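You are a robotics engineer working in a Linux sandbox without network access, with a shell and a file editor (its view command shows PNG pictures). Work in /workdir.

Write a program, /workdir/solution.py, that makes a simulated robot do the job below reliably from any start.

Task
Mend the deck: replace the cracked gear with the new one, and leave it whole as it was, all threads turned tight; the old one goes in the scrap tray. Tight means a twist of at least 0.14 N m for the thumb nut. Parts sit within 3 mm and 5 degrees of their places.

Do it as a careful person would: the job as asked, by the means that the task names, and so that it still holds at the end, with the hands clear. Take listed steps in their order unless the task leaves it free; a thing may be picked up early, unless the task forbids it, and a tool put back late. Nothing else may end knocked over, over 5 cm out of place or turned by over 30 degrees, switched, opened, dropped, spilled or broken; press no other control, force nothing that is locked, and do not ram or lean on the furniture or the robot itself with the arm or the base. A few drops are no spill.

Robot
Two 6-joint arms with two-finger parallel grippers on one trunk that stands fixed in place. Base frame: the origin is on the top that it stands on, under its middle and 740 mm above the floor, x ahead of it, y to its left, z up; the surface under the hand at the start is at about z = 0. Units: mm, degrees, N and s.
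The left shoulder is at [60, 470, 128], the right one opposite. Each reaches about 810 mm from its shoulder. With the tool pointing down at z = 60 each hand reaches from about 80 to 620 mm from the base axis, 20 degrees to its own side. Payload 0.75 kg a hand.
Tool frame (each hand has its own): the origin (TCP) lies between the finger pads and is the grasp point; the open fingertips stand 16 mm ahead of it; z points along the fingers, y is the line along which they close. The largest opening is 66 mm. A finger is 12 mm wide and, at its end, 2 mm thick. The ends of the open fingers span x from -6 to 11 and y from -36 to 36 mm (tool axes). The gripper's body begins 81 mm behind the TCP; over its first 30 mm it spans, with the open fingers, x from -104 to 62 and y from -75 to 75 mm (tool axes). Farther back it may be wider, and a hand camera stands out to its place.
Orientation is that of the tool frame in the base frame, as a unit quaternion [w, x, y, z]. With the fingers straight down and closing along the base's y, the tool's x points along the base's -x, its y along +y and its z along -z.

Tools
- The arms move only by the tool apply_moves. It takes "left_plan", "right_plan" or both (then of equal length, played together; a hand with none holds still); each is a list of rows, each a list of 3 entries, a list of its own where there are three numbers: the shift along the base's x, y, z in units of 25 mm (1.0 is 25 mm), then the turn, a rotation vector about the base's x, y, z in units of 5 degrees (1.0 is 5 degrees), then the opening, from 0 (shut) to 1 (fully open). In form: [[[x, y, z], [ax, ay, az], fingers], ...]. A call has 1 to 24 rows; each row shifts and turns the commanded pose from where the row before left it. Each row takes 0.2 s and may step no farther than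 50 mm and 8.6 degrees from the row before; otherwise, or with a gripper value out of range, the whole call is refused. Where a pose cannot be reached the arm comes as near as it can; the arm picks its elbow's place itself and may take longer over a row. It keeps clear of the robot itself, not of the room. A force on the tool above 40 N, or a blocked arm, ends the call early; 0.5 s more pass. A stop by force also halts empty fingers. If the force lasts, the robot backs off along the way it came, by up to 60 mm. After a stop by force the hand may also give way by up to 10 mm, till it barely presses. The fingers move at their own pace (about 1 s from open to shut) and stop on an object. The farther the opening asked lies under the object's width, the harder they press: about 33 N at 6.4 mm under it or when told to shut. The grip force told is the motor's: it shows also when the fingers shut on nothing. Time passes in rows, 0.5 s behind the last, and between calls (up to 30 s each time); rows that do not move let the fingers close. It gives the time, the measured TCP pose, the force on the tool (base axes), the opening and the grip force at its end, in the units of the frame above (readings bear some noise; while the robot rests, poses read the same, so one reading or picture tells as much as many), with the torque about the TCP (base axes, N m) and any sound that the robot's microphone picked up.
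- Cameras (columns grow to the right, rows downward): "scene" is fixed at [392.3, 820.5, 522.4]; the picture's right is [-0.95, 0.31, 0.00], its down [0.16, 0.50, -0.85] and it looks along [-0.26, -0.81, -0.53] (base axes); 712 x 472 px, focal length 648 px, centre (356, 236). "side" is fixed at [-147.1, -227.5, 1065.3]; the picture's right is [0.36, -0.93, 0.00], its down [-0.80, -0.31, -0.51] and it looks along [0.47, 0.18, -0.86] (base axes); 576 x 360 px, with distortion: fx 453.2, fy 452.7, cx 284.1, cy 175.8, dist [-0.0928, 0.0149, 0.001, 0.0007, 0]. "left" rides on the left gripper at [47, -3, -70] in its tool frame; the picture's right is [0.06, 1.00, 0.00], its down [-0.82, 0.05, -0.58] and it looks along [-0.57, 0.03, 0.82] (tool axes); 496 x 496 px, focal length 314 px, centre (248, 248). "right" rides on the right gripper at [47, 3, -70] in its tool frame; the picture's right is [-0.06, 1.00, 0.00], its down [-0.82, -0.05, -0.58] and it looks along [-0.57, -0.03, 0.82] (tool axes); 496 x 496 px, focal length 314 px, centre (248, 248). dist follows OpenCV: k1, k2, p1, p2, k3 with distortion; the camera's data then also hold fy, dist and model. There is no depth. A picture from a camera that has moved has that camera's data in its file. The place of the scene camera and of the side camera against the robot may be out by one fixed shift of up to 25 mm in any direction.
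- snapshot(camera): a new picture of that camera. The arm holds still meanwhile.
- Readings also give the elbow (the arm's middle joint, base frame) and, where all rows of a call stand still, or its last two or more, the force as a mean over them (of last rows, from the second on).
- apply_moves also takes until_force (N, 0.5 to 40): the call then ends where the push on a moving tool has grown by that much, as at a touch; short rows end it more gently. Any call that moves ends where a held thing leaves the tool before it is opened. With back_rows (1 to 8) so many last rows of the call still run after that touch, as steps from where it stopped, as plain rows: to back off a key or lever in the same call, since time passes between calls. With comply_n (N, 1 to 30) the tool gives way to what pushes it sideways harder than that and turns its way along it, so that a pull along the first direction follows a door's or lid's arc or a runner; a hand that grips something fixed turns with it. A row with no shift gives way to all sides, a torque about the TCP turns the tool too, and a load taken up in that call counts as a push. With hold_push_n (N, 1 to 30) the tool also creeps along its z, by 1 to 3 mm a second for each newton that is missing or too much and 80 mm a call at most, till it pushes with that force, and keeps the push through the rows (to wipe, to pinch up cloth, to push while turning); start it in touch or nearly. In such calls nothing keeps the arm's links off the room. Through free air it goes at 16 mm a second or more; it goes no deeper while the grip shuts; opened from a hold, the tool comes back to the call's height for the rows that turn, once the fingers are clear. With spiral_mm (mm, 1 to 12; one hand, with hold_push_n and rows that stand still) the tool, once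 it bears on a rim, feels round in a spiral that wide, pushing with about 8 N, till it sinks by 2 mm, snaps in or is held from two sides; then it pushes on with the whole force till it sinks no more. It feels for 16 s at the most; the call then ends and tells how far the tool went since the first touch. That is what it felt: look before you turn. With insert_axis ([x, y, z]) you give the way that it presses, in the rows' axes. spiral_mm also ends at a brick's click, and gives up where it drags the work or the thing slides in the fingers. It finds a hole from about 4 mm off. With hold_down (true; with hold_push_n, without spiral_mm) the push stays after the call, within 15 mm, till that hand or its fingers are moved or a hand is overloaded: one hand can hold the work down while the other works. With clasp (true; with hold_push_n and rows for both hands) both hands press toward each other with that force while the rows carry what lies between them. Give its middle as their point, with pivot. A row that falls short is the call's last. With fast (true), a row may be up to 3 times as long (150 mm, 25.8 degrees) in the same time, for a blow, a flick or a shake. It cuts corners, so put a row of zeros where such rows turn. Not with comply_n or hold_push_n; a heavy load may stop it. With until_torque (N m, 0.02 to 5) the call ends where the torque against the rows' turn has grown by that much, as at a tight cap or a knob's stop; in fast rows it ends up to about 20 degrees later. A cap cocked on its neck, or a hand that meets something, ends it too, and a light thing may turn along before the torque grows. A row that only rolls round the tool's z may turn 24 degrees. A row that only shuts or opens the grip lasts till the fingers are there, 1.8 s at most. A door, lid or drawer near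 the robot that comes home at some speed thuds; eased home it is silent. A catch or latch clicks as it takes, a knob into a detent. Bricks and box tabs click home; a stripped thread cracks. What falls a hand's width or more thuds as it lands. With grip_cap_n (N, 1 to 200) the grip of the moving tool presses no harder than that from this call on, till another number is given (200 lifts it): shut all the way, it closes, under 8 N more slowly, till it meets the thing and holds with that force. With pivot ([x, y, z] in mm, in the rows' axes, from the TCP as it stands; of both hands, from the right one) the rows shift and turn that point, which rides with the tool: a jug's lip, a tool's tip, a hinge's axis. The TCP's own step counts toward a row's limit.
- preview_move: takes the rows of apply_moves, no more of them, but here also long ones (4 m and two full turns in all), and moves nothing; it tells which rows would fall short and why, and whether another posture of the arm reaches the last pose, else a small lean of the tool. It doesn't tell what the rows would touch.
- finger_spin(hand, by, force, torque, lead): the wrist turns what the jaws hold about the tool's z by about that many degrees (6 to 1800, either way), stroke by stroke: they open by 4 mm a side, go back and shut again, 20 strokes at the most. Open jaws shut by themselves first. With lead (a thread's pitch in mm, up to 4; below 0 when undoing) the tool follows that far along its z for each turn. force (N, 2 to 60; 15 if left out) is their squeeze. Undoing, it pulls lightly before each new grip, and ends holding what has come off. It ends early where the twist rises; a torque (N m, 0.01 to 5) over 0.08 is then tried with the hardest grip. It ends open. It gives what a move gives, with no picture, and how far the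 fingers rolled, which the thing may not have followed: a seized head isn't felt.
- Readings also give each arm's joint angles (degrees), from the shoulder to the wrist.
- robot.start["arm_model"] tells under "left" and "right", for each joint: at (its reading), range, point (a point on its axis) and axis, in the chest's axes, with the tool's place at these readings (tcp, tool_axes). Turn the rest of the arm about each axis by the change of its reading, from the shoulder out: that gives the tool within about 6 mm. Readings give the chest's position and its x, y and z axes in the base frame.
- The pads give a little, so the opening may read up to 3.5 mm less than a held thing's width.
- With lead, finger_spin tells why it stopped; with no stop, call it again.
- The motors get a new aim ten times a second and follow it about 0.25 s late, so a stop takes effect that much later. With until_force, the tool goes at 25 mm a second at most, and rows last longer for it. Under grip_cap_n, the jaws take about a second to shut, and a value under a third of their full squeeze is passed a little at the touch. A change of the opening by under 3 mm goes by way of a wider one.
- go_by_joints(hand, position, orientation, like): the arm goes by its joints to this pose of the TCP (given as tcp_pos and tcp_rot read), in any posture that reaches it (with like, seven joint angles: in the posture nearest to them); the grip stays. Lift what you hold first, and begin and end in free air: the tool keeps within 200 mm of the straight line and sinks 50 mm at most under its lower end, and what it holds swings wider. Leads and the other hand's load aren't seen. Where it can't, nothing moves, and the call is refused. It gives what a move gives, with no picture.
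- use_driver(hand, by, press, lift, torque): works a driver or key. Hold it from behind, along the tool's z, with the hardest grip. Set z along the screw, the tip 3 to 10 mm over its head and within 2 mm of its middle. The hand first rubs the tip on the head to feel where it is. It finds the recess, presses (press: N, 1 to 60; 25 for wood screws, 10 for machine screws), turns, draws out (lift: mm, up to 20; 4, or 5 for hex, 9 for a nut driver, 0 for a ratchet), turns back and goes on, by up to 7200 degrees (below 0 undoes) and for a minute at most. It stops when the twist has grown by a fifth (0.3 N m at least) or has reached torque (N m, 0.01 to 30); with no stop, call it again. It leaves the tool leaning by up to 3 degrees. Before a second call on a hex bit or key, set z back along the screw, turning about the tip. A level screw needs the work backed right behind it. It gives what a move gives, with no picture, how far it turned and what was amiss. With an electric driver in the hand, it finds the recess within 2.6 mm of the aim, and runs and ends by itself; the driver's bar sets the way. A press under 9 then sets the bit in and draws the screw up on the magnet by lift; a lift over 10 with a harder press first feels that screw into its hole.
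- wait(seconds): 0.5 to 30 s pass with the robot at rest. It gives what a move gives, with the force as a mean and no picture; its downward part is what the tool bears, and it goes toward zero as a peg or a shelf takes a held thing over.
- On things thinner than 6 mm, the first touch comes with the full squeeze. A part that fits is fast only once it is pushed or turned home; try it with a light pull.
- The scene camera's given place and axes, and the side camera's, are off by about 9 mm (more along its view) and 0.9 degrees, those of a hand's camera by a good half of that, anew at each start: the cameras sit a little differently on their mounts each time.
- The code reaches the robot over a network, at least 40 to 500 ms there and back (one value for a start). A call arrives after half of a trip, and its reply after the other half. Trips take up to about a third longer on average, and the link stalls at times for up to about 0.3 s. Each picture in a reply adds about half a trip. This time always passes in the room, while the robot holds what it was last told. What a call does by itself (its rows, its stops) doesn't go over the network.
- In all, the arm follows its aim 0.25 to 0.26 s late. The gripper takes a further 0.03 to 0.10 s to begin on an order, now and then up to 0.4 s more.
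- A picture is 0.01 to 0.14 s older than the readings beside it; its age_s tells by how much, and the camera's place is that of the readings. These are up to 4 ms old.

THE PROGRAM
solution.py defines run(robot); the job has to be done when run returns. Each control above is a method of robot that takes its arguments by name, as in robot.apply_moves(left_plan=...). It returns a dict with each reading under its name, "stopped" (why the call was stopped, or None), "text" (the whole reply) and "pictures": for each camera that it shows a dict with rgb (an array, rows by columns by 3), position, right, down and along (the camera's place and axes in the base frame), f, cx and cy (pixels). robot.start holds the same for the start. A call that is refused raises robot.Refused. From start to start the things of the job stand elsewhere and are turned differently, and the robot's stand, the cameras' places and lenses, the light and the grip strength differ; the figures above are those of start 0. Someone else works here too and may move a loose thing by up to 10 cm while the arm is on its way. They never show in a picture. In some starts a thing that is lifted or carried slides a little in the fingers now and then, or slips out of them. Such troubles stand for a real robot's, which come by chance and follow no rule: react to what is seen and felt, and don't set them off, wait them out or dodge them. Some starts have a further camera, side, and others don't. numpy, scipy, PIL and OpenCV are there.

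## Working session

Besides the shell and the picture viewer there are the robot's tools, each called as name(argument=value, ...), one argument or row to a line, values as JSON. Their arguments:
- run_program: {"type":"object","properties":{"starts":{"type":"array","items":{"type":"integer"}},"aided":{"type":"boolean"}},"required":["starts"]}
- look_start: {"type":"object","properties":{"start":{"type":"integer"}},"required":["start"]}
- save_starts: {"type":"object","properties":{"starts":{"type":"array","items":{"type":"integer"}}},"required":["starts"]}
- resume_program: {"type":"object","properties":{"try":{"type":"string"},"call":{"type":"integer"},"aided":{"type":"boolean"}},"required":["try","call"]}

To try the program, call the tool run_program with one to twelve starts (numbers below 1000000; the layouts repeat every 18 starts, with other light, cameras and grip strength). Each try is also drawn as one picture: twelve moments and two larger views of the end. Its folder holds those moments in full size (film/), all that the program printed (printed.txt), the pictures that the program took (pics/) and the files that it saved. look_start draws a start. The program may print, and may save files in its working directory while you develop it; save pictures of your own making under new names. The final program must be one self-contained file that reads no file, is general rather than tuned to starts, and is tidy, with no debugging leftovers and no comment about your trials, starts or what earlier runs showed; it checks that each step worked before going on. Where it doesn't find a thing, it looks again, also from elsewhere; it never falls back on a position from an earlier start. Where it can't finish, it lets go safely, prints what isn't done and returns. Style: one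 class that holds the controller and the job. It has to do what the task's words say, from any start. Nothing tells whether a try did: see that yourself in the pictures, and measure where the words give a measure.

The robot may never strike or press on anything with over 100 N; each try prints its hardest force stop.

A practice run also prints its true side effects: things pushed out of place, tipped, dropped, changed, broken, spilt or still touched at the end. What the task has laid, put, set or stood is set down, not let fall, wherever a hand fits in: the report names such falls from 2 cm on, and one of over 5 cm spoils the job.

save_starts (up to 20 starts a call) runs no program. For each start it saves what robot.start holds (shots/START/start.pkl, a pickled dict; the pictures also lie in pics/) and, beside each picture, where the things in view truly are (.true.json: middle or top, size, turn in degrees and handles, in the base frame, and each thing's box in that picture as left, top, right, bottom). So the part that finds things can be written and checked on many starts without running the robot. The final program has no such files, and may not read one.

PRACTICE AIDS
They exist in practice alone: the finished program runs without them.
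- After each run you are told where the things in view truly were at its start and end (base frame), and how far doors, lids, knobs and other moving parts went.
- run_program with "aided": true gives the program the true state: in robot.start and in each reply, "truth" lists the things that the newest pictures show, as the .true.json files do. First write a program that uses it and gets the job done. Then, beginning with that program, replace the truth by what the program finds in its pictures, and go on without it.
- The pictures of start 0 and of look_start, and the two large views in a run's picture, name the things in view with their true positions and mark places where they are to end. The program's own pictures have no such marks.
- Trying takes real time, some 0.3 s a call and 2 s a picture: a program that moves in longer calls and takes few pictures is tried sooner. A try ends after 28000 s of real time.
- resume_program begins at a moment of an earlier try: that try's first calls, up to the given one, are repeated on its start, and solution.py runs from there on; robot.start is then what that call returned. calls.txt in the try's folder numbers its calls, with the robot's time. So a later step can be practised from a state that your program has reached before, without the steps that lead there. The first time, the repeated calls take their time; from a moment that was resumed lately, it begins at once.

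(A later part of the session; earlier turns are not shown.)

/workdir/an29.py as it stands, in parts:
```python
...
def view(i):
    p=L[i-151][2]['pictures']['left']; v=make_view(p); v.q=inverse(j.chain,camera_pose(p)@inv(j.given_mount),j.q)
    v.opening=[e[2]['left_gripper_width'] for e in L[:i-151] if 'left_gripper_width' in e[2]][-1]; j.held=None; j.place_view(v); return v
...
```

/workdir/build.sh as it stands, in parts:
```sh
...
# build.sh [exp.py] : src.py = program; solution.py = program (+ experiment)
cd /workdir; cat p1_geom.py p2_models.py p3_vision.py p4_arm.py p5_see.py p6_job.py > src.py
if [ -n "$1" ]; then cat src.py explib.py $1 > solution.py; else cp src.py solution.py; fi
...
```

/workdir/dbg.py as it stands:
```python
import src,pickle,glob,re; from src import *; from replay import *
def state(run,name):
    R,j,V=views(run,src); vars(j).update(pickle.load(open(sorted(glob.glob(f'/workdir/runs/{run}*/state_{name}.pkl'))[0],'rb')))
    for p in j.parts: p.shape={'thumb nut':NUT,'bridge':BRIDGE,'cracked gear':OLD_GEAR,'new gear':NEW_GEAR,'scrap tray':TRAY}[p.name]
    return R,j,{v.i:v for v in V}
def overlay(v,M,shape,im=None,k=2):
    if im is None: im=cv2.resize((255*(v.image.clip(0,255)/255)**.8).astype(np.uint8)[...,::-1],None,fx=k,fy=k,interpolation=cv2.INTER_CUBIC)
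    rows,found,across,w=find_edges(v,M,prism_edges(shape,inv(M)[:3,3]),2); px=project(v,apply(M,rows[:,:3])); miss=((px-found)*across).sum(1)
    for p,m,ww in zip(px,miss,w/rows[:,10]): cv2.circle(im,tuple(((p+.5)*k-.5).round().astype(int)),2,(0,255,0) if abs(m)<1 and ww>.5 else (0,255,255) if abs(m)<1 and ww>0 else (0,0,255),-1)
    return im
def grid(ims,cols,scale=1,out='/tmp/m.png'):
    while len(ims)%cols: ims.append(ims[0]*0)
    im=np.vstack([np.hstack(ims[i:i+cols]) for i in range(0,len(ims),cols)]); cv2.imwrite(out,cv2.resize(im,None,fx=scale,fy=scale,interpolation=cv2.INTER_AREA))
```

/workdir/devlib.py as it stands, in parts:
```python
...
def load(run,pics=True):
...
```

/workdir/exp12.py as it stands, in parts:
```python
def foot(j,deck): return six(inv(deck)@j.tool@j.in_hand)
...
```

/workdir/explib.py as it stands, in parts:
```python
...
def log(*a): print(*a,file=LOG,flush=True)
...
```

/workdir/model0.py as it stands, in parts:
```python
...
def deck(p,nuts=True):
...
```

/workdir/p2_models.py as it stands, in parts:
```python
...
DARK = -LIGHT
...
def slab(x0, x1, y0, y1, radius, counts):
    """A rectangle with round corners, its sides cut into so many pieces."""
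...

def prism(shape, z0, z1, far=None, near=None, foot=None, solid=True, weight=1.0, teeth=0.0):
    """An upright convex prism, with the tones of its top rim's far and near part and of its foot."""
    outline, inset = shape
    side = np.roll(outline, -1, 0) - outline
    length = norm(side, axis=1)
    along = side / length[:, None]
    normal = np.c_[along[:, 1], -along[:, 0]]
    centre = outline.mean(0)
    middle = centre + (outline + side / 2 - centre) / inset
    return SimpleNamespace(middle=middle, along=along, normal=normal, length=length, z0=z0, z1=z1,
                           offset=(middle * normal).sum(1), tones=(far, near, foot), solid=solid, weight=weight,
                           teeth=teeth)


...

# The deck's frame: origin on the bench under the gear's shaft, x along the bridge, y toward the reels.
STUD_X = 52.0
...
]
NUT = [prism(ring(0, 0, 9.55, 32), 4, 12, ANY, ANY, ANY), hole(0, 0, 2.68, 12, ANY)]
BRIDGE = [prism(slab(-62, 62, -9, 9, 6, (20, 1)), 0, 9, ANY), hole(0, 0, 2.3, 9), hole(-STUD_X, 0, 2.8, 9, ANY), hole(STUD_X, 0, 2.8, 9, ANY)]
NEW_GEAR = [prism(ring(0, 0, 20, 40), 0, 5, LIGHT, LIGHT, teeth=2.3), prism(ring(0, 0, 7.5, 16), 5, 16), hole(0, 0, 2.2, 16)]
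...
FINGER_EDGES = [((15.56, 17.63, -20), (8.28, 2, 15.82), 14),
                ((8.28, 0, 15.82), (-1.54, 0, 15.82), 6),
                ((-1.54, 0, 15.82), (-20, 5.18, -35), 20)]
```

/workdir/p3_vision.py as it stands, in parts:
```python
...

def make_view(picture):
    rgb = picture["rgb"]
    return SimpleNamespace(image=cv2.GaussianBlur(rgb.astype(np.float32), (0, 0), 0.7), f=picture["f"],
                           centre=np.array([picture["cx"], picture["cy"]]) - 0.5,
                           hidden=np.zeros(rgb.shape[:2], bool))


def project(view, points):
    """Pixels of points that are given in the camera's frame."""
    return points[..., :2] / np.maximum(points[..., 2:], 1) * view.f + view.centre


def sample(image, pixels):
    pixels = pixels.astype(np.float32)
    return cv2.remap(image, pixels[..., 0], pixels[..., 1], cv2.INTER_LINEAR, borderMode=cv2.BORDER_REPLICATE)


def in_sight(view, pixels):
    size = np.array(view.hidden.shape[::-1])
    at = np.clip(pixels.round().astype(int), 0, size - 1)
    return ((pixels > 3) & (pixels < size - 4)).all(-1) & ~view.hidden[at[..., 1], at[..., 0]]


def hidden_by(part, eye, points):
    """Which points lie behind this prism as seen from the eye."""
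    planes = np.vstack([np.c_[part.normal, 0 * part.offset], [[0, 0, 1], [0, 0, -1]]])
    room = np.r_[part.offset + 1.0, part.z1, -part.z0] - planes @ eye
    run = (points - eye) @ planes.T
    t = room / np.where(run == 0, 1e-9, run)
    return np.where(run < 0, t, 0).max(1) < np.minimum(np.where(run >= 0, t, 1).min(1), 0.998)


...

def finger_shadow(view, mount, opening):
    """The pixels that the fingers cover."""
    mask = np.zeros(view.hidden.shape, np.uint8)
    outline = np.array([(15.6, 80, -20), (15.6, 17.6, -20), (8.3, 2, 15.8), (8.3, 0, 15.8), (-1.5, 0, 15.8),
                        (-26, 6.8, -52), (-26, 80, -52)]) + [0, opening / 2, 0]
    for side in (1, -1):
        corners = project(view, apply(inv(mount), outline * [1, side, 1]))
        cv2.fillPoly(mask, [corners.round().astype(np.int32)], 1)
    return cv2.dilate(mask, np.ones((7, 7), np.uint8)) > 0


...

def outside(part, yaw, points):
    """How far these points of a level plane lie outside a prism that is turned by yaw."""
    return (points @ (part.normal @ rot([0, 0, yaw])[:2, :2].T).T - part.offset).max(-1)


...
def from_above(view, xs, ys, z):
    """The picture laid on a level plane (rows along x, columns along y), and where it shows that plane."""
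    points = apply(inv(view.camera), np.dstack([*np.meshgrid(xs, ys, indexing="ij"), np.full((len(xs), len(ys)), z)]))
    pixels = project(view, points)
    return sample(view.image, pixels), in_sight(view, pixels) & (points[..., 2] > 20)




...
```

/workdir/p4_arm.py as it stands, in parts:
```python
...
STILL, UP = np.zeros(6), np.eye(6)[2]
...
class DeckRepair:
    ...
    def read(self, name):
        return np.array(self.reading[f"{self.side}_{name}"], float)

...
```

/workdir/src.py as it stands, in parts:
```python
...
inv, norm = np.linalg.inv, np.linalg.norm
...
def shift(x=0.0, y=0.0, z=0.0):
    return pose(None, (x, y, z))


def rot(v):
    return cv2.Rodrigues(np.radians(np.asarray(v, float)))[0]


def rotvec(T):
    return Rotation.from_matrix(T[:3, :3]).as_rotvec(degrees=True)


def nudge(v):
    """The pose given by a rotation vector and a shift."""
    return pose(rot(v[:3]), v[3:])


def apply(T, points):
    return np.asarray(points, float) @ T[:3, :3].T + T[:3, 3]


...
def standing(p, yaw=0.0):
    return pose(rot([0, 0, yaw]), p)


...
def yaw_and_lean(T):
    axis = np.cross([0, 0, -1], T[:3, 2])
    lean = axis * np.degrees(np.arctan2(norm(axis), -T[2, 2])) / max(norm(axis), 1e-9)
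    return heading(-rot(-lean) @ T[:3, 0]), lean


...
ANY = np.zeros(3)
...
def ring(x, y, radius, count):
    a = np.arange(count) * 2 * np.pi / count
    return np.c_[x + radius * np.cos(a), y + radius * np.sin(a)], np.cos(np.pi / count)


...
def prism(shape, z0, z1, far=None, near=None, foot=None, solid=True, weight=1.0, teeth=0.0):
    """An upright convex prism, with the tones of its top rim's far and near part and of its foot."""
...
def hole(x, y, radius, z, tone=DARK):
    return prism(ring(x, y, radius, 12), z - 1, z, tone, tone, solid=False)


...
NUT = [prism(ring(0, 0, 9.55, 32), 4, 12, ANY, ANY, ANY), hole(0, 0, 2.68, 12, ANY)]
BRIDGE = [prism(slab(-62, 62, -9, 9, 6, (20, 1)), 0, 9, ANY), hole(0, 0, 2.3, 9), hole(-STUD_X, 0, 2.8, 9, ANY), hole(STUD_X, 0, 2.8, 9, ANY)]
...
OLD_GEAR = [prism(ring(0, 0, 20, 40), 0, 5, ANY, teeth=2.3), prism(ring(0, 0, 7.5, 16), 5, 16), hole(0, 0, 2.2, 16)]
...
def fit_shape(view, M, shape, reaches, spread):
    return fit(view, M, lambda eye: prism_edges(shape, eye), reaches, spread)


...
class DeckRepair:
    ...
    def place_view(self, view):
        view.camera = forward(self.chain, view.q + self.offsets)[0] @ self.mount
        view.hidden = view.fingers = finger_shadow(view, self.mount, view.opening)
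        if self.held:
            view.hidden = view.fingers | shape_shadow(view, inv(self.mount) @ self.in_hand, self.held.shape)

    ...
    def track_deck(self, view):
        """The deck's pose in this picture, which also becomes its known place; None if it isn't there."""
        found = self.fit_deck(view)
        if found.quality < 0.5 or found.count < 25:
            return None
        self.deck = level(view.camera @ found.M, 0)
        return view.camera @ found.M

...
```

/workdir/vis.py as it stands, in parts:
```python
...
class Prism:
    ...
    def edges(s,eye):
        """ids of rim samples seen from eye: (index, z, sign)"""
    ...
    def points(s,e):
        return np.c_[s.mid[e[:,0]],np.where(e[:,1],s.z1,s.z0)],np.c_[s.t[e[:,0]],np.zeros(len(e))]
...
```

View /tmp/m.png

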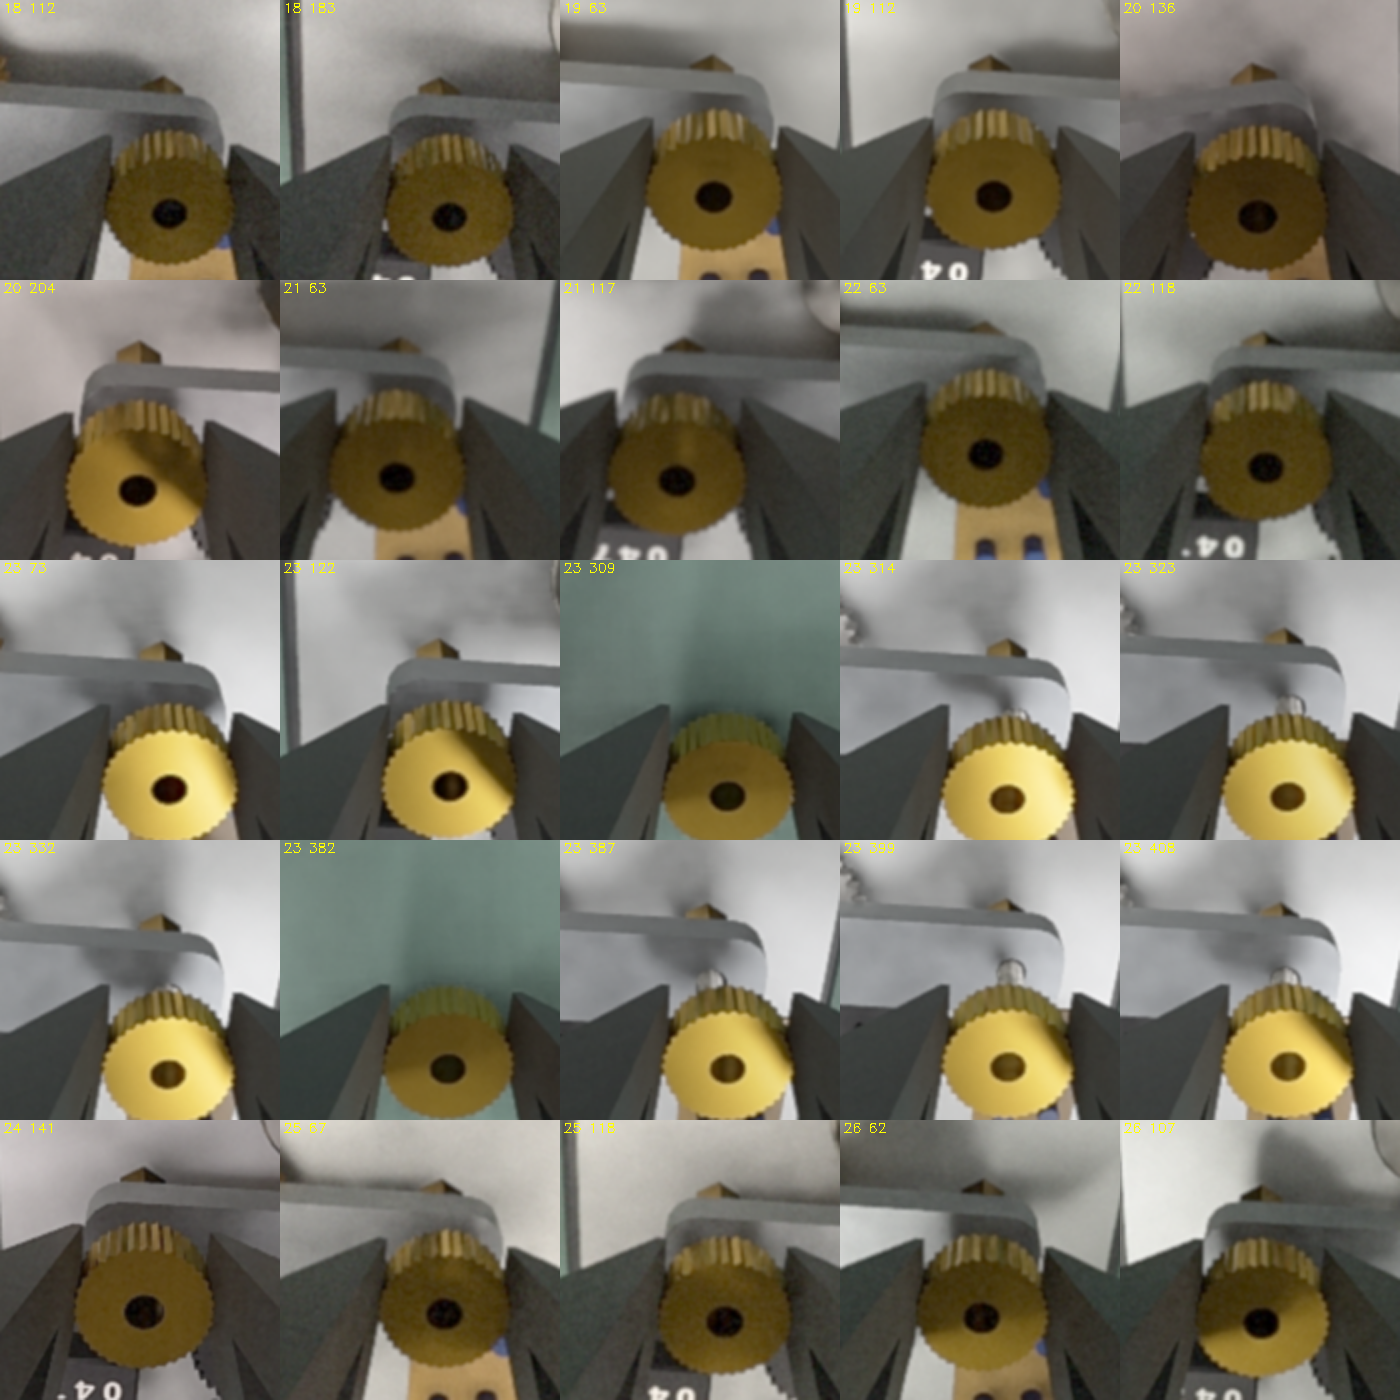

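```bash
cd /workdir && cat > an33.py <<'E'
from dbg import *
import re,pickle
D=[]
for s in range(18,27):
    run=f'022_start{s}'; txt=open(glob.glob(f'runs/{run}/trace.txt')[0]).read().split('\n')
    R,j,V=state(run,'s02'); k=0; deck=None
    for i,l in enumerate(txt):
        m=re.match(r'^ *(\d+) t\d+ see_held view -> (\w+)',l)
        if m and 'set_fingers 0' in txt[i-1]:
            c=int(m[1]); v=V[c]; j.held=None; j.place_view(v)
            t=[l for l in R.log[:c+1] if l[2].get('truth')][-1][2]['truth']
            kind='nut' if v.opening>18 else 'bridge' if v.opening>16 else 'gear'
            tool=v.camera@inv(j.mount)
            D.append(SimpleNamespace(s=s,c=c,v=v,kind=kind,tool=tool,mount=j.mount,ondeck=tool[2,3]>45))
pickle.dump(D,open('/tmp/grips.pkl','wb')); print([(d.s,d.c,d.kind,round(d.tool[2,3],1)) for d in D])
E
python3 an33.py
cat > an34.py <<'E'
from dbg import *
D=pickle.load(open('/tmp/grips.pkl','rb'))
def test(kind,shape,z0,show=False,sp=(0.3,3,0.5,3,0.3,10)):
    out=[]
    for d in D:
        if d.kind!=kind or not d.ondeck: continue
        place=standing([*d.tool[:2,3],z0],yaw_and_lean(d.tool)[0])
        f=fit_shape(d.v,inv(d.v.camera)@place,shape,(10,6,4,3,2,2,2),sp); T=d.v.camera@f.M; out.append([T[2,3]-z0,rotvec(inv(place)@T)[1],f.quality])
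    out=np.array(out)
    if show: print(out.T)
    return 'dz %.2f+-%.2f tilt %.2f+-%.2f q %.2f min %.2f'%(out[:,0].mean(),out[:,0].std(),out[:,1].mean(),out[:,1].std(),out[:,2].mean(),out[:,2].min())
if __name__=='__main__':
  print(test('nut',NUT,63.8,True))
  for r in (9.55,9.7,9.85):
    for teeth in (0,0.6,1.0):
        for z0,z1 in ((4,12),(4.5,12)):
          print(r,teeth,z0,z1,test('nut',[prism(ring(0,0,r,32),z0,z1,ANY,ANY,ANY,teeth=teeth),hole(0,0,2.68,z1,ANY)],63.8))
E
python3 an34.py
```

```text
[(18, 112, 'nut', np.float64(82.1)), (18, 183, 'nut', np.float64(82.2)), (19, 63, 'nut', np.float64(83.2)), (19, 112, 'nut', np.float64(83.9)), (19, 129, 'bridge', np.float64(66.9)), (19, 151, 'gear', np.float64(55.1)), (19, 252, 'gear', np.float64(20.4)), (20, 136, 'nut', np.float64(82.8)), (20, 204, 'nut', np.float64(83.0)), (20, 220, 'bridge', np.float64(68.4)), (21, 63, 'nut', np.float64(82.7)), (21, 117, 'nut', np.float64(81.8)), (21, 140, 'bridge', np.float64(67.4)), (21, 157, 'gear', np.float64(56.3)), (22, 63, 'nut', np.float64(83.7)), (22, 118, 'nut', np.float64(82.3)), (22, 135, 'bridge', np.float64(67.7)), (22, 153, 'gear', np.float64(56.1)), (22, 179, 'gear', np.float64(20.9)), (23, 73, 'nut', np.float64(82.5)), (23, 122, 'nut', np.float64(82.7)), (23, 140, 'bridge', np.float64(67.2)), (23, 157, 'gear', np.float64(56.5)), (23, 208, 'gear', np.float64(20.9)), (23, 249, 'gear', np.float64(22.0)), (23, 277, 'bridge', np.float64(17.4)), (23, 309, 'nut', np.float64(20.1)), (23, 382, 'nut', np.float64(21.1)), (23, 437, 'nut', np.float64(20.7)), (23, 524, 'nut', np.float64(22.0)), (24, 90, 'nut', np.float64(81.9)), (24, 141, 'nut', np.float64(82.6)), (24, 162, 'bridge', np.float64(67.0)), (24, 186, 'gear', np.float64(56.8)), (24, 208, 'gear', np.float64(20.8)),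 (25, 67, 'nut', np.float64(83.3)), (25, 118, 'nut', np.float64(81.3)), (25, 134, 'bridge', np.float64(67.0)), (25, 154, 'gear', np.float64(55.6)), (26, 62, 'nut', np.float64(83.5)), (26, 107, 'nut', np.float64(81.9)), (26, 128, 'bridge', np.float64(67.2)), (26, 151, 'gear', np.float64(55.7))]
[[1.95 2.69 1.92 2.71 2.66 1.98 1.2  1.63 1.94 2.94 2.55 2.38 2.47 2.56 1.84 2.08 2.51 2.54]
 [0.45 1.49 0.57 1.08 1.41 0.81 0.99 0.69 1.38 2.31 0.28 0.79 0.44 0.81 0.53 1.35 1.37 1.54]
 [0.88 0.77 0.88 0.85 0.86 0.92 0.78 0.71 0.84 0.76 1.   0.97 0.85 0.84 0.93 0.89 0.92 0.9 ]]
dz 2.25+-0.44 tilt 1.02+-0.51 q 0.86 min 0.71
9.55 0 4 12 dz 2.25+-0.44 tilt 1.02+-0.51 q 0.86 min 0.71
9.55 0 4.5 12 dz 2.77+-0.56 tilt 1.70+-0.72 q 0.85 min 0.68
9.55 0.6 4 12 dz 2.28+-0.40 tilt 1.04+-0.50 q 0.95 min 0.87
9.55 0.6 4.5 12 dz 2.87+-0.51 tilt 1.84+-0.70 q 0.94 min 0.85
9.55 1.0 4 12 dz 2.30+-0.38 tilt 1.03+-0.42 q 0.96 min 0.91
9.55 1.0 4.5 12 dz 2.91+-0.47 tilt 1.83+-0.68 q 0.94 min 0.86
9.7 0 4 12 dz 1.29+-0.47 tilt 1.24+-0.52 q 0.86 min 0.70
9.7 0 4.5 12 dz 1.83+-0.60 tilt 1.94+-0.72 q 0.85 min 0.68
9.7 0.6 4 12 dz 1.34+-0.43 tilt 1.30+-0.50 q 0.95 min 0.87
9.7 0.6 4.5 12 dz 1.92+-0.54 tilt 2.07+-0.69 q 0.93 min 0.82
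9.7 1.0 4 12 dz 1.36+-0.40 tilt 1.26+-0.43 q 0.96 min 0.91
9.7 1.0 4.5 12 dz 1.97+-0.47 tilt 2.06+-0.68 q 0.95 min 0.86
9.85 0 4 12 dz 0.36+-0.48 tilt 1.46+-0.55 q 0.86 min 0.70
9.85 0 4.5 12 dz 0.91+-0.62 tilt 2.14+-0.73 q 0.85 min 0.68
9.85 0.6 4 12 dz 0.39+-0.44 tilt 1.53+-0.51 q 0.94 min 0.87
9.85 0.6 4.5 12 dz 1.01+-0.58 tilt 2.31+-0.70 q 0.94 min 0.82
9.85 1.0 4 12 dz 0.41+-0.41 tilt 1.49+-0.45 q 0.96 min 0.89
9.85 1.0 4.5 12 dz 1.05+-0.51 tilt 2.28+-0.71 q 0.94 min 0.86
```

```bash
cd /workdir && cat > an35.py <<'E'
from dbg import *
import re
rows=[]
for s in range(18,27):
    run=f'022_start{s}'; txt=open(glob.glob(f'runs/{run}/trace.txt')[0]).read().split('\n')
    R,j,V=state(run,'s02'); k=0; j.held=None
    grips=[int(l.split()[0]) for i,l in enumerate(txt) if 'see_held' in l and 'set_fingers 0' in txt[i-1] and 'w18' in txt[i-1]][:2]
    for n,c in enumerate(grips):
        nut=j.nuts[n]; nut.fitted=False
        cs=sorted(k for k in V if k<=c)[-3:]
        for cc in cs:
            v=V[cc]; j.place_view(v); deck=j.track_deck(v)
            if deck is None: print('lost',s,cc); continue
            for name,sh in (('hole',[prism(ring(0,0,2.68,24),11,12,ANY,ANY,solid=False)]),('top',[prism(ring(0,0,9.7,32),4,12,ANY,ANY,teeth=.8)])):
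                P=deck@shift(nut.seat[0,3],0,63.8); f=fit_shape(v,inv(v.camera)@P,sh,(6,4,3,2,2),(.01,.01,.01,3,3,.01)); d=(v.camera@f.M-P)[:3,3]
                e=v.camera[:3,3]-apply(P,[0,0,12]); t=norm(e[:2])/e[2]; along=-(d[:2]@e[:2])/norm(e[:2])
                rows.append((name,cs.index(cc),t,along,along/t,f.quality))
for name in ('hole','top'):
    for k in range(3):
        a=np.array([r[2:] for r in rows if r[0]==name and r[1]==k]); print(name,k,len(a),'tan,along,dz,q',np.median(a,0),a.std(0))
E
python3 an35.py
```

```text
hole 0 18 tan,along,dz,q [0.43 0.21 0.51 1.  ] [0.03 0.18 0.43 0.02]
hole 1 18 tan,along,dz,q [0.56 0.21 0.38 1.  ] [0.04 0.19 0.34 0.03]
hole 2 18 tan,along,dz,q [ 0.62 -0.01 -0.01  1.  ] [0.03 0.23 0.37 0.03]
top 0 18 tan,along,dz,q [0.43 0.13 0.31 0.9 ] [0.03 0.2  0.47 0.03]
top 1 18 tan,along,dz,q [0.56 0.1  0.18 0.87] [0.04 0.23 0.4  0.08]
top 2 18 tan,along,dz,q [ 0.62 -0.08 -0.13  0.94] [0.03 0.23 0.38 0.06]
```

```bash
cd /workdir && cat > an36.py <<'E'
from an34 import *
for r in (9.8,9.9):
  for z0 in (3.0,3.5,4):
    for h in (2.68,2.8):
      print(r,z0,h,test('nut',[prism(ring(0,0,r,32),z0,12,ANY,ANY,ANY,teeth=.8),prism(ring(0,0,h,16),11,12,ANY,ANY,solid=False)],63.8))
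print(test('gear',OLD_GEAR,33,True))
print(test('bridge',BRIDGE,50,True))
ims=[]
for d in D:
    if d.kind=='gear':
        im=(255*(d.v.image.clip(0,255)/255)**.6).astype(np.uint8)[100:290,150:340,::-1].copy(); im=cv2.resize(im,None,fx=2,fy=2,interpolation=cv2.INTER_CUBIC); cv2.putText(im,f'{d.s} {d.c}',(3,12),0,.45,(0,255,255),1); ims.append(im)
grid(ims,4)
E
python3 an36.py
```

```text
9.8 3.0 2.68 dz -0.61+-0.30 tilt -0.45+-0.44 q 0.96 min 0.90
9.8 3.0 2.8 dz -0.76+-0.32 tilt -0.34+-0.44 q 0.96 min 0.90
9.8 3.5 2.68 dz 0.05+-0.36 tilt 0.48+-0.42 q 0.96 min 0.90
9.8 3.5 2.8 dz -0.11+-0.37 tilt 0.55+-0.40 q 0.96 min 0.92
9.8 4 2.68 dz 0.74+-0.42 tilt 1.41+-0.46 q 0.96 min 0.90
9.8 4 2.8 dz 0.57+-0.44 tilt 1.47+-0.47 q 0.96 min 0.89
9.9 3.0 2.68 dz -1.28+-0.30 tilt -0.30+-0.45 q 0.96 min 0.90
9.9 3.0 2.8 dz -1.41+-0.33 tilt -0.18+-0.42 q 0.96 min 0.90
9.9 3.5 2.68 dz -0.59+-0.37 tilt 0.63+-0.43 q 0.96 min 0.91
9.9 3.5 2.8 dz -0.75+-0.38 tilt 0.71+-0.40 q 0.96 min 0.90
9.9 4 2.68 dz 0.12+-0.42 tilt 1.58+-0.46 q 0.96 min 0.90
9.9 4 2.8 dz -0.06+-0.45 tilt 1.64+-0.47 q 0.96 min 0.90
[[ 2.04  1.05  2.    1.02  2.91  1.94  2.02]
 [-1.62 -1.77 -1.32  1.02 -1.09 -1.05 -2.78]
 [ 0.58  0.45  0.42  0.48  0.57  0.44  0.55]]
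dz 1.86+-0.60 tilt -1.23+-1.07 q 0.50 min 0.42
[[-0.23 -0.06 -0.17  0.37 -0.27 -0.29 -0.64 -0.36]
 [ 0.13  0.16  0.2   0.39  0.23  0.05  0.2   0.19]
 [ 0.88  0.82  0.77  0.75  0.81  0.91  0.84  0.87]]
dz -0.21+-0.27 tilt 0.19+-0.09 q 0.83 min 0.75
```

View /tmp/m.png

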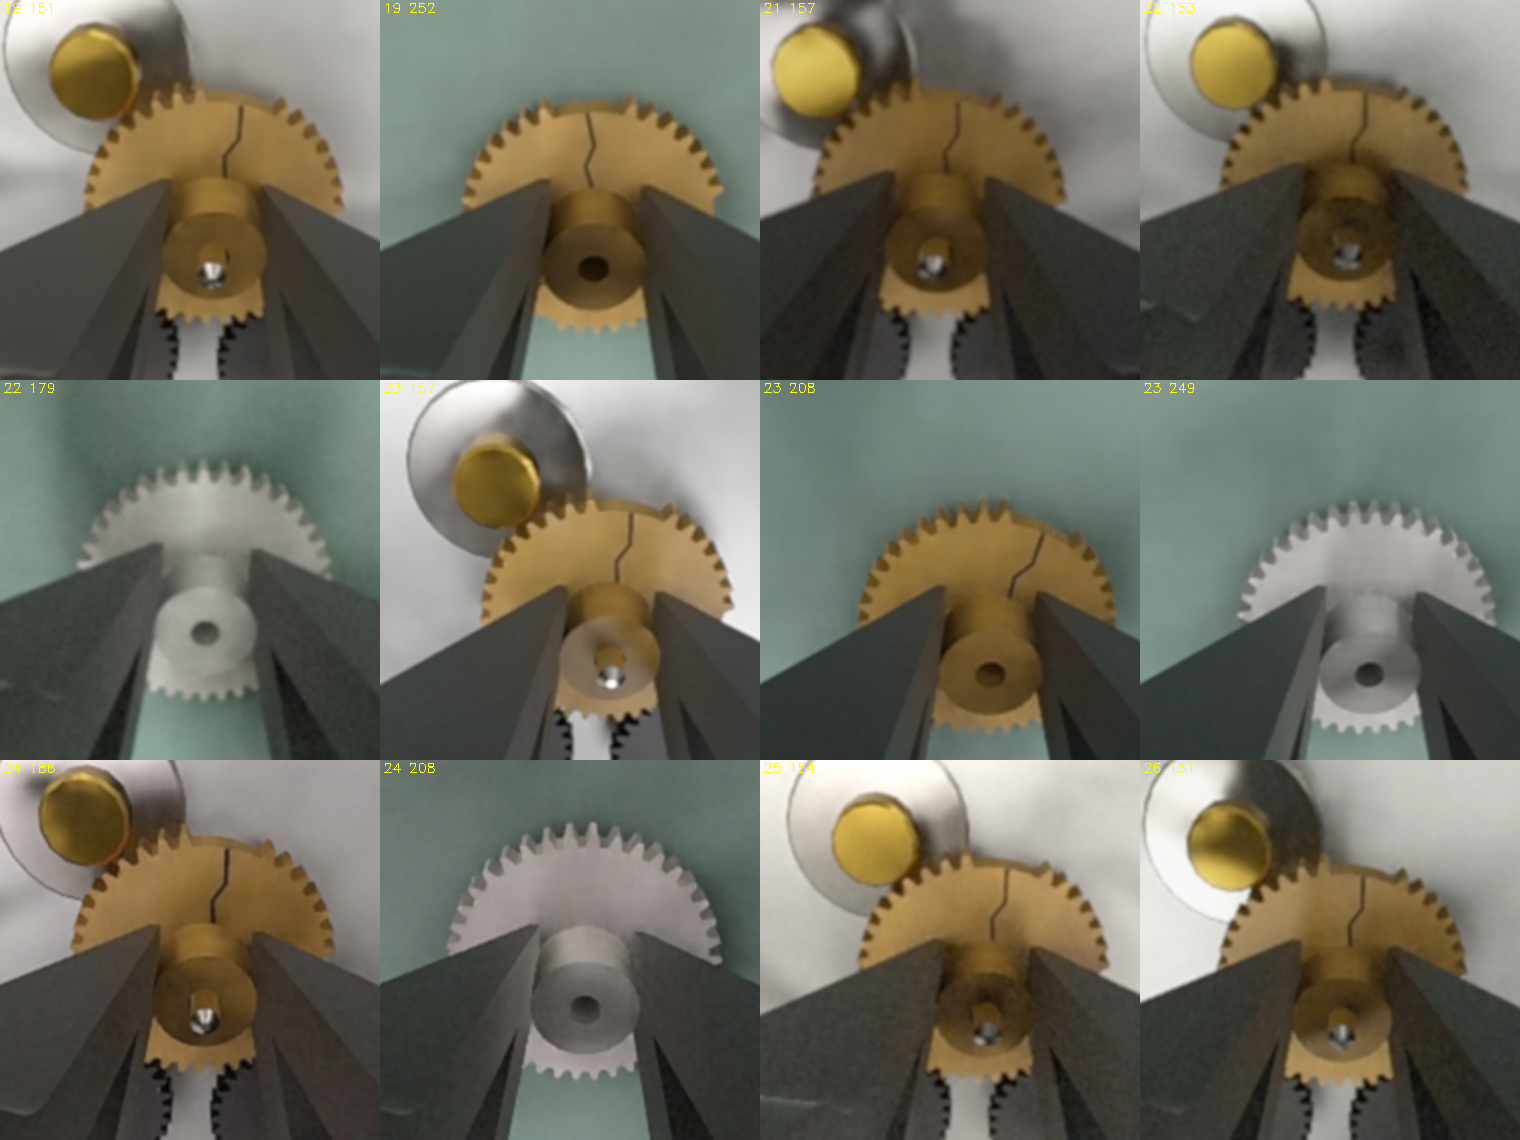

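```bash
cd /workdir && cat > an37.py <<'E'
from an34 import *
import an34
def gear(r,teeth,near=None,hub=None,hr=7.5,foot=ANY): return [prism(ring(0,0,r,40),0,5,ANY,near,foot,teeth=teeth),prism(ring(0,0,hr,16),5,16,hub,None),hole(0,0,2.2,16)]
def test2(shape):
    out=[]
    for d in D:
        if d.kind!='gear': continue
        z0=33 if d.ondeck else 0
        place=standing([*d.tool[:2,3],z0],yaw_and_lean(d.tool)[0]); sh=shape if not d.ondeck else shape[:2]
        f=fit_shape(d.v,inv(d.v.camera)@place,sh,(10,6,4,3,2,2,2),(0.3,3,0.5,3,0.3,10)); T=d.v.camera@f.M; out.append([T[2,3]-z0,rotvec(inv(place)@T)[1],f.quality,d.ondeck])
    o=np.array(out); a=o[o[:,3]>0]; b=o[o[:,3]==0]
    return 'deck dz %.2f+-%.2f tilt %.2f+-%.2f q %.2f min %.2f | mat '%(a[:,0].mean(),a[:,0].std(),a[:,1].mean(),a[:,1].std(),a[:,2].mean(),a[:,2].min())+str(b[:,0])+str(b[:,1])+str(b[:,2])
for r in (19.8,20,20.2):
  for teeth in (2.3,3):
    for hub in (None,ANY):
        print(r,teeth,hub is not None,test2(gear(r,teeth,hub=hub)))
E
python3 an37.py
```

```text
19.8 2.3 False deck dz -0.11+-1.97 tilt 1.39+-1.19 q 0.62 min 0.39 | mat [-1.18 -0.79  1.64 -1.08 -3.31][-0.24 -0.3   0.83 -0.22 -0.71][0.56 0.71 0.78 0.56 0.76]
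19.8 2.3 True deck dz -0.67+-1.85 tilt -0.32+-0.28 q 0.58 min 0.36 | mat [-1.23 -0.8   1.36 -1.03 -3.13][-0.3  -0.34  0.67 -0.22 -0.57][0.63 0.69 0.81 0.65 0.77]
19.8 3 False deck dz -1.05+-1.73 tilt 1.19+-1.06 q 0.65 min 0.46 | mat [-0.84 -1.06  0.26 -0.54 -2.34][-0.23 -0.61  0.25  0.02 -1.58][0.59 0.71 0.68 0.65 0.59]
19.8 3 True deck dz -1.72+-1.97 tilt -0.34+-0.50 q 0.61 min 0.39 | mat [-1.11 -1.06  0.2  -0.66 -2.28][-0.37 -0.68  0.21 -0.01 -1.3 ][0.65 0.72 0.73 0.7  0.68]
20 2.3 False deck dz 1.29+-0.71 tilt 1.41+-0.72 q 0.56 min 0.33 | mat [-2.04 -1.65  0.94 -0.07 -4.14][-0.07 -0.15  1.02  0.49 -0.47][0.56 0.68 0.78 0.56 0.73]
20 2.3 True deck dz 0.14+-0.95 tilt 0.18+-0.25 q 0.57 min 0.39 | mat [-1.81 -1.57  0.74 -0.44 -3.15][ 0.02 -0.11  0.89  0.38 -0.08][0.63 0.69 0.79 0.62 0.65]
20 3 False deck dz -0.24+-1.62 tilt 0.69+-0.71 q 0.46 min 0.26 | mat [-1.49 -1.81 -0.35 -0.73 -3.07][-0.02 -0.44  0.44  0.37 -0.97][0.59 0.74 0.68 0.62 0.62]
20 3 True deck dz -0.67+-1.78 tilt 0.20+-0.26 q 0.56 min 0.42 | mat [-1.44 -1.73 -0.35 -0.75 -2.77][-0.01 -0.4   0.45  0.4  -0.84][0.65 0.72 0.73 0.68 0.65]
20.2 2.3 False deck dz 0.61+-0.61 tilt 1.42+-0.81 q 0.56 min 0.33 | mat [ 0.66 -2.71  0.4  -0.75 -1.44][ 1.24 -0.08  1.29  0.71  0.67][0.59 0.74 0.75 0.56 0.88]
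20.2 2.3 True deck dz -0.17+-0.88 tilt 0.47+-0.44 q 0.58 min 0.43 | mat [ 0.51 -2.45  0.29 -0.69 -1.42][1.16 0.01 1.19 0.73 0.74][0.65 0.67 0.81 0.62 0.9 ]
20.2 3 False deck dz 0.34+-0.94 tilt 1.29+-0.83 q 0.43 min 0.29 | mat [-2.14 -2.56 -1.05 -1.39 -1.71][ 0.19 -0.23  0.59  0.56 -0.37][0.59 0.74 0.69 0.62 0.74]
20.2 3 True deck dz 0.28+-1.32 tilt 0.74+-0.13 q 0.53 min 0.39 | mat [-1.88 -2.43 -0.76 -1.31 -1.58][ 0.41 -0.17  0.77  0.64 -0.18][0.65 0.72 0.71 0.68 0.76]
```

```bash
cd /workdir && mkdir -p old/v2 && cp p*.py explib.py dbg.py old/v2/ && python3 - <<'E'
s=open('p3_vision.py').read()
a=s.index('def make_view'); b=s.index('def sample')
s=s[:a]+'''def make_view(picture):
    rgb = picture["rgb"]
    return SimpleNamespace(image=cv2.GaussianBlur(rgb.astype(np.float32), (0, 0), 0.7), f=picture["f"],
                           centre=np.array([picture["cx"], picture["cy"]]) - 0.5)


def changed(thing, **fields):
    """A copy with other values in some fields."""
    return SimpleNamespace(**{**vars(thing), **fields})


def project(view, points):
    seen = apply(inv(view.camera), points)
    return seen[..., :2] / np.maximum(seen[..., 2:], 1) * view.f + view.centre


'''+s[b:]
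a=s.index('def hidden_by'); b=s.index('def outside')
s=s[:a]+'''def hidden_by(solid, eye, points):
    """Which points lie behind this prism as seen from the eye."""
    planes = np.vstack([np.c_[solid.normal, 0 * solid.offset], [[0, 0, 1], [0, 0, -1]]])
    room = np.r_[solid.offset + solid.margin, solid.z1, -solid.z0] - planes @ eye
    run = (points - eye) @ planes.T
    t = room / np.where(run == 0, 1e-9, run)
    return np.where(run < 0, t, 0).max(1) < np.minimum(np.where(run >= 0, t, 1).min(1), 0.998)


def edge_rows(points, along, tone, length, weight=1.0, teeth=0.0, owner=0):
    """Samples of edges: rows of point, tangent, tone, length, weight, depth of teeth and the prism's number."""
    rows = np.zeros((len(points), 13))
    rows[:, :3], rows[:, 3:3 + along.shape[-1]], rows[:, 6:9], rows[:, 9], rows[:, 10:] = points, along, tone, length, (weight, teeth, owner)
    return rows


def shape_edges(shape, eye):
    """The samples of a shape's edges that the eye sees."""
    rows = []
    for k, solid in enumerate(shape):
        faces, (rim, crease, foot) = solid.normal @ eye[:2] > solid.offset, solid.tones
        above, below = eye[2] > solid.z1, eye[2] < solid.z0
        for tone, chosen, z, weight in ((rim, faces != above, solid.z1, 1), (crease, faces & above, solid.z1, solid.crease),
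                                        (foot, faces != below, solid.z0, 1), (crease, faces & below, solid.z0, solid.crease)):
            if tone is not None:
                rows.append(edge_rows(np.c_[solid.middle, 0 * faces + z][chosen], solid.along[chosen], tone, solid.length[chosen],
                                      solid.weight * weight, solid.teeth, k))
        if foot is not None and solid.opaque:
            for corner in solid.corners[faces != np.roll(faces, 1)]:
                heights = np.arange(solid.z0 + 1.5, solid.z1 - 1, 2.5)
                rows.append(edge_rows([(*corner, z) for z in heights], UP[:3], ANY, 2.5, solid.weight, solid.teeth / 2, k))
    rows = np.vstack(rows)
    for k, solid in enumerate(shape):
        if solid.opaque:
            rows = rows[(rows[:, 12] == k) | ~hidden_by(solid, eye, rows[:, :3])]
    return rows


def finger_edges(opening):
    rows = []
    for side in (1, -1):
        for a, b, count in FINGER_EDGES:
            a, b = ((np.array(end) + [0, opening / 2, 0]) * [1, side, 1] for end in (a, b))
            rows.append(edge_rows(np.linspace(a, b, count + 2)[1:-1], side * (b - a) / norm(b - a), DARK, 1.0))
    return np.vstack(rows)


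def find_edges(view, T, rows, reach):
    """Seek each sample's edge across its course, up to reach pixels away.

    Gives rows of the sample's point, the plane in which its edge lies (scaled to pixels),
    the edge's strength, the sample's weight and the half depth of its teeth in pixels.
    """
    pixels = project(view, apply(T, rows[:, :3]))
    along = 10 * (project(view, apply(T, rows[:, :3] + 0.1 * rows[:, 3:6])) - pixels)
    zoom = view.f / apply(inv(view.camera) @ T, rows[:, :3])[:, 2]
    scale = norm(along, axis=1)
    seen = in_sight(view, pixels) & (scale > 0.3 * zoom) & (zoom > 0)
    if not seen.any():
        return np.zeros((0, 10))
    rows, pixels, along, zoom, scale = rows[seen], pixels[seen], along[seen] / scale[seen, None], zoom[seen], scale[seen]
    across, rough = np.c_[-along[:, 1], along[:, 0]], zoom * rows[:, 11] / 2
    steps = np.arange(-reach - 0.5, reach + 0.51, 0.5)
    line = pixels[:, None] + steps[:, None] * across[:, None]
    spread = (np.clip(0.4 * scale * rows[:, 9], 0.5, 5)[:, None] * along)[:, None]
    width = (np.maximum(rough, 0.5)[:, None] * across)[:, None]
    change = sum(sample(view.image, line + k * spread - width) - sample(view.image, line + k * spread + width)
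                 for k in (-1, -0.5, 0, 0.5, 1)) / 5
    slope = np.where(rows[:, 6:9].any(1)[:, None], (change * rows[:, None, 6:9]).sum(2), 0.7 * norm(change, axis=2))
    before, here, after, steps = slope[:, :-2], slope[:, 1:-1], slope[:, 2:], steps[1:-1]
    peak = (here >= before) & (here > after) & (here > 2)
    score = peak * np.sqrt(np.abs(here)) * np.exp(-(steps / reach) ** 2)
    best = np.arange(len(rows)), score.argmax(1)
    bend = np.minimum(before[best] - 2 * here[best] + after[best], -1e-6)
    offset = steps[best[1]] + np.clip(0.25 * (before[best] - after[best]) / bend, -0.5, 0.5)
    normal = zoom[:, None] * np.c_[across, -(((pixels - view.centre) * across).sum(1) + offset) / view.f] @ view.camera[:3, :3].T
    strength = rows[:, 10] * peak[best] * np.clip(here[best] / 10, 0, 1)
    return np.c_[rows[:, :3], normal, normal @ view.camera[:3, 3], strength, rows[:, 10], rough]


def fit(views, T, edges, reaches, spread):
    """Fit a pose to the pictures, starting from T.

    edges gives the samples for an eye; spread is how far the pose may turn and shift in its own axes.
    """
    start, prior = T, np.diag(1 / np.square(spread, dtype=float))
    for reach in reaches:
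        marks = np.vstack([find_edges(view, T, edges(apply(inv(T), view.camera[:3, 3])), reach) for view in views])
        if len(marks) < 8:
            return SimpleNamespace(pose=start, quality=0.0, count=0, error=np.asarray(spread, float))
        points, normal, (offset, strength, weight, rough) = marks[:, :3], marks[:, 3:6], marks[:, 6:].T
        tolerance = np.maximum(max(0.4, reach / 4), rough / 4)
        for _ in range(4):
            miss = (apply(T, points) * normal).sum(1) - offset
            pull = normal @ T[:3, :3]
            J = np.c_[np.radians(np.cross(points, pull)), pull]
            trust = strength / (1 + (miss / tolerance) ** 2) ** 2 / tolerance ** 2
            away = inv(start) @ T
            stiffness = J.T @ (J * trust[:, None]) + prior
            T = T @ nudge(-np.linalg.solve(stiffness, J.T @ (trust * miss) + prior @ np.r_[rotvec(away), away[:3, 3]]))
    count = strength[np.abs(miss) < np.maximum(1, rough / 2)].sum()
    return SimpleNamespace(pose=T, quality=count / weight.sum(), count=count, error=np.sqrt(np.diag(inv(stiffness))))


def fit_shape(views, T, shape, reaches, spread):
    return fit(views, T, lambda eye: shape_edges(shape, eye), reaches, spread)


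def shadow(view, T, outlines, margin):
    """The pixels that these polygons cover, and a margin round them."""
    mask = np.zeros(view.image.shape[:2], np.uint8)
    for outline in outlines:
        cv2.fillPoly(mask, [outline(project(view, apply(T, outline)))], 1)
    return cv2.dilate(mask, np.ones((2 * margin + 1,) * 2, np.uint8)) > 0


def finger_shadow(view, tool):
    """The pixels that the fingers cover."""
    mask = np.zeros(view.image.shape[:2], np.uint8)
    for side in (1, -1):
        outline = (np.array(FINGER_OUTLINE) + [0, view.opening / 2, 0]) * [1, side, 1]
        cv2.fillPoly(mask, [project(view, apply(tool, outline)).round().astype(np.int32)], 1)
    return cv2.dilate(mask, np.ones((7, 7), np.uint8)) > 0


def corners_of(solid):
    return np.vstack([np.c_[solid.corners, np.full(len(solid.corners), z)] for z in (solid.z0, solid.z1)])


def shape_shadow(view, T, shape, margin):
    """The pixels that a shape covers, and so many more round them."""
    mask = np.zeros(view.image.shape[:2], np.uint8)
    for solid in shape:
        cv2.fillConvexPoly(mask, cv2.convexHull(project(view, apply(T, corners_of(solid))).round().astype(np.int32)), 1)
    return cv2.dilate(mask, np.ones((2 * margin + 1, 2 * margin + 1), np.uint8)) > 0


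'''+s[b:]
a=s.index('def shadow('); b=s.index('def finger_shadow')
s=s[:a]+s[b:]
s=s.replace('''    points = apply(inv(view.camera), np.dstack([*np.meshgrid(xs, ys, indexing="ij"), np.full((len(xs), len(ys)), z)]))
    pixels = project(view, points)
    return sample(view.image, pixels), in_sight(view, pixels) & (points[..., 2] > 20)


''','''    points = np.dstack([*np.meshgrid(xs, ys, indexing="ij"), np.full((len(xs), len(ys)), z)])
    pixels = project(view, points)
    return sample(view.image, pixels), in_sight(view, pixels) & ((points - view.camera[:3, 3]) @ view.camera[:3, 2] > 20)
''')
s=s.replace('''def outside(part, yaw, points):
    """How far these points of a level plane lie outside a prism that is turned by yaw."""
    return (points @ (part.normal @ rot([0, 0, yaw])[:2, :2].T).T - part.offset).max(-1)''','''def outside(solid, yaw, points):
    """How far these points of a level plane lie outside a prism that is turned by yaw."""
    return (points @ (solid.normal @ rot([0, 0, yaw])[:2, :2].T).T - solid.offset).max(-1)''')
open('p3_vision.py','w').write(s)

s=open('p2_models.py').read()
a=s.index('def prism('); b=s.index("# The deck's frame")
s=s[:a]+'''def prism(shape, z0, z1, rim=None, crease=None, foot=None, opaque=True, weight=1.0, teeth=0.0):
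    """An upright convex prism, with the tones of its top's outline, of the edges between faces in view and of its foot."""
    corners, inset = shape
    side = np.roll(corners, -1, 0) - corners
    length = norm(side, axis=1)
    along = side / length[:, None]
    normal = np.c_[along[:, 1], -along[:, 0]]
    centre = corners.mean(0)
    middle = centre + (corners + side / 2 - centre) / inset
    return SimpleNamespace(corners=corners, middle=middle, along=along, normal=normal, length=length, z0=z0, z1=z1,
                           offset=(middle * normal).sum(1), tones=(rim, crease, foot), opaque=opaque, weight=weight,
                           teeth=teeth, margin=1.0, crease=1.0)


def hole(x, radius, depth):
    return prism(ring(x, 0, radius, 12), 0, depth, ANY, ANY, ANY, opaque=False)


def moved(shape, x, z):
    """The same prisms shifted along x and z."""
    return [changed(solid, corners=solid.corners + [x, 0], middle=solid.middle + [x, 0], z0=solid.z0 + z, z1=solid.z1 + z,
                    offset=solid.offset + x * solid.normal[:, 0]) for solid in shape]


'''+s[b:]
a=s.index('NUT = [prism'); b=s.index('TRAY = ')
s=s[:a]+'''NUT = [prism(ring(0, 0, 9.8, 32), 3.5, 12, ANY, ANY, ANY, teeth=0.8), prism(ring(0, 0, 5.5, 16), 0, 3.5, None, None, ANY, weight=0.5),
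       hole(0, 2.75, 12)]
BRIDGE = [prism(slab(-62, 62, -9, 9, 6, (20, 1)), 0, 9, ANY, None, ANY), hole(0, 2.3, 9), hole(-STUD_X, 2.8, 9), hole(STUD_X, 2.8, 9)]
GEAR = [prism(ring(0, 0, 20.1, 40), 0, 5, ANY, None, ANY, teeth=2.3), prism(ring(0, 0, 7.5, 16), 5, 16, ANY, None, ANY, weight=0.5),
        hole(0, 2.2, 16)]
'''+s[b:]
s+='''FINGER_OUTLINE = [(15.6, 80, -20), (15.6, 17.6, -20), (8.3, 2, 15.8), (8.3, 0, 15.8), (-1.5, 0, 15.8), (-26, 6.8, -52), (-26, 80, -52)]
'''
s=s.replace("6, (20, 1)), 0, 9","6, (20, 1)), 0, 9")
open('p2_models.py','w').write(s.replace('20)]\n\n\nFINGER_OUTLINE','20)]\nFINGER_OUTLINE'))
E
tail -12 p2_models.py
```

```text
       hole(0, 2.75, 12)]
BRIDGE = [prism(slab(-62, 62, -9, 9, 6, (20, 1)), 0, 9, ANY, None, ANY), hole(0, 2.3, 9), hole(-STUD_X, 2.8, 9), hole(STUD_X, 2.8, 9)]
GEAR = [prism(ring(0, 0, 20.1, 40), 0, 5, ANY, None, ANY, teeth=2.3), prism(ring(0, 0, 7.5, 16), 5, 16, ANY, None, ANY, weight=0.5),
        hole(0, 2.2, 16)]
TRAY = [prism(slab(-40, 40, -50, 50, 5, (14, 18)), 0, 20, RED)]
TRAY_FLOOR = 4.0

# Straight edges of a finger's outline in the tool's frame, y from its inner face: ends, samples.
FINGER_EDGES = [((15.56, 17.63, -20), (8.28, 2, 15.82), 14),
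                ((8.28, 0, 15.82), (-1.54, 0, 15.82), 6),
                ((-1.54, 0, 15.82), (-20, 5.18, -35), 20)]
FINGER_OUTLINE = [(15.6, 80, -20), (15.6, 17.6, -20), (8.3, 2, 15.8), (8.3, 0, 15.8), (-1.5, 0, 15.8), (-26, 6.8, -52), (-26, 80, -52)]
```

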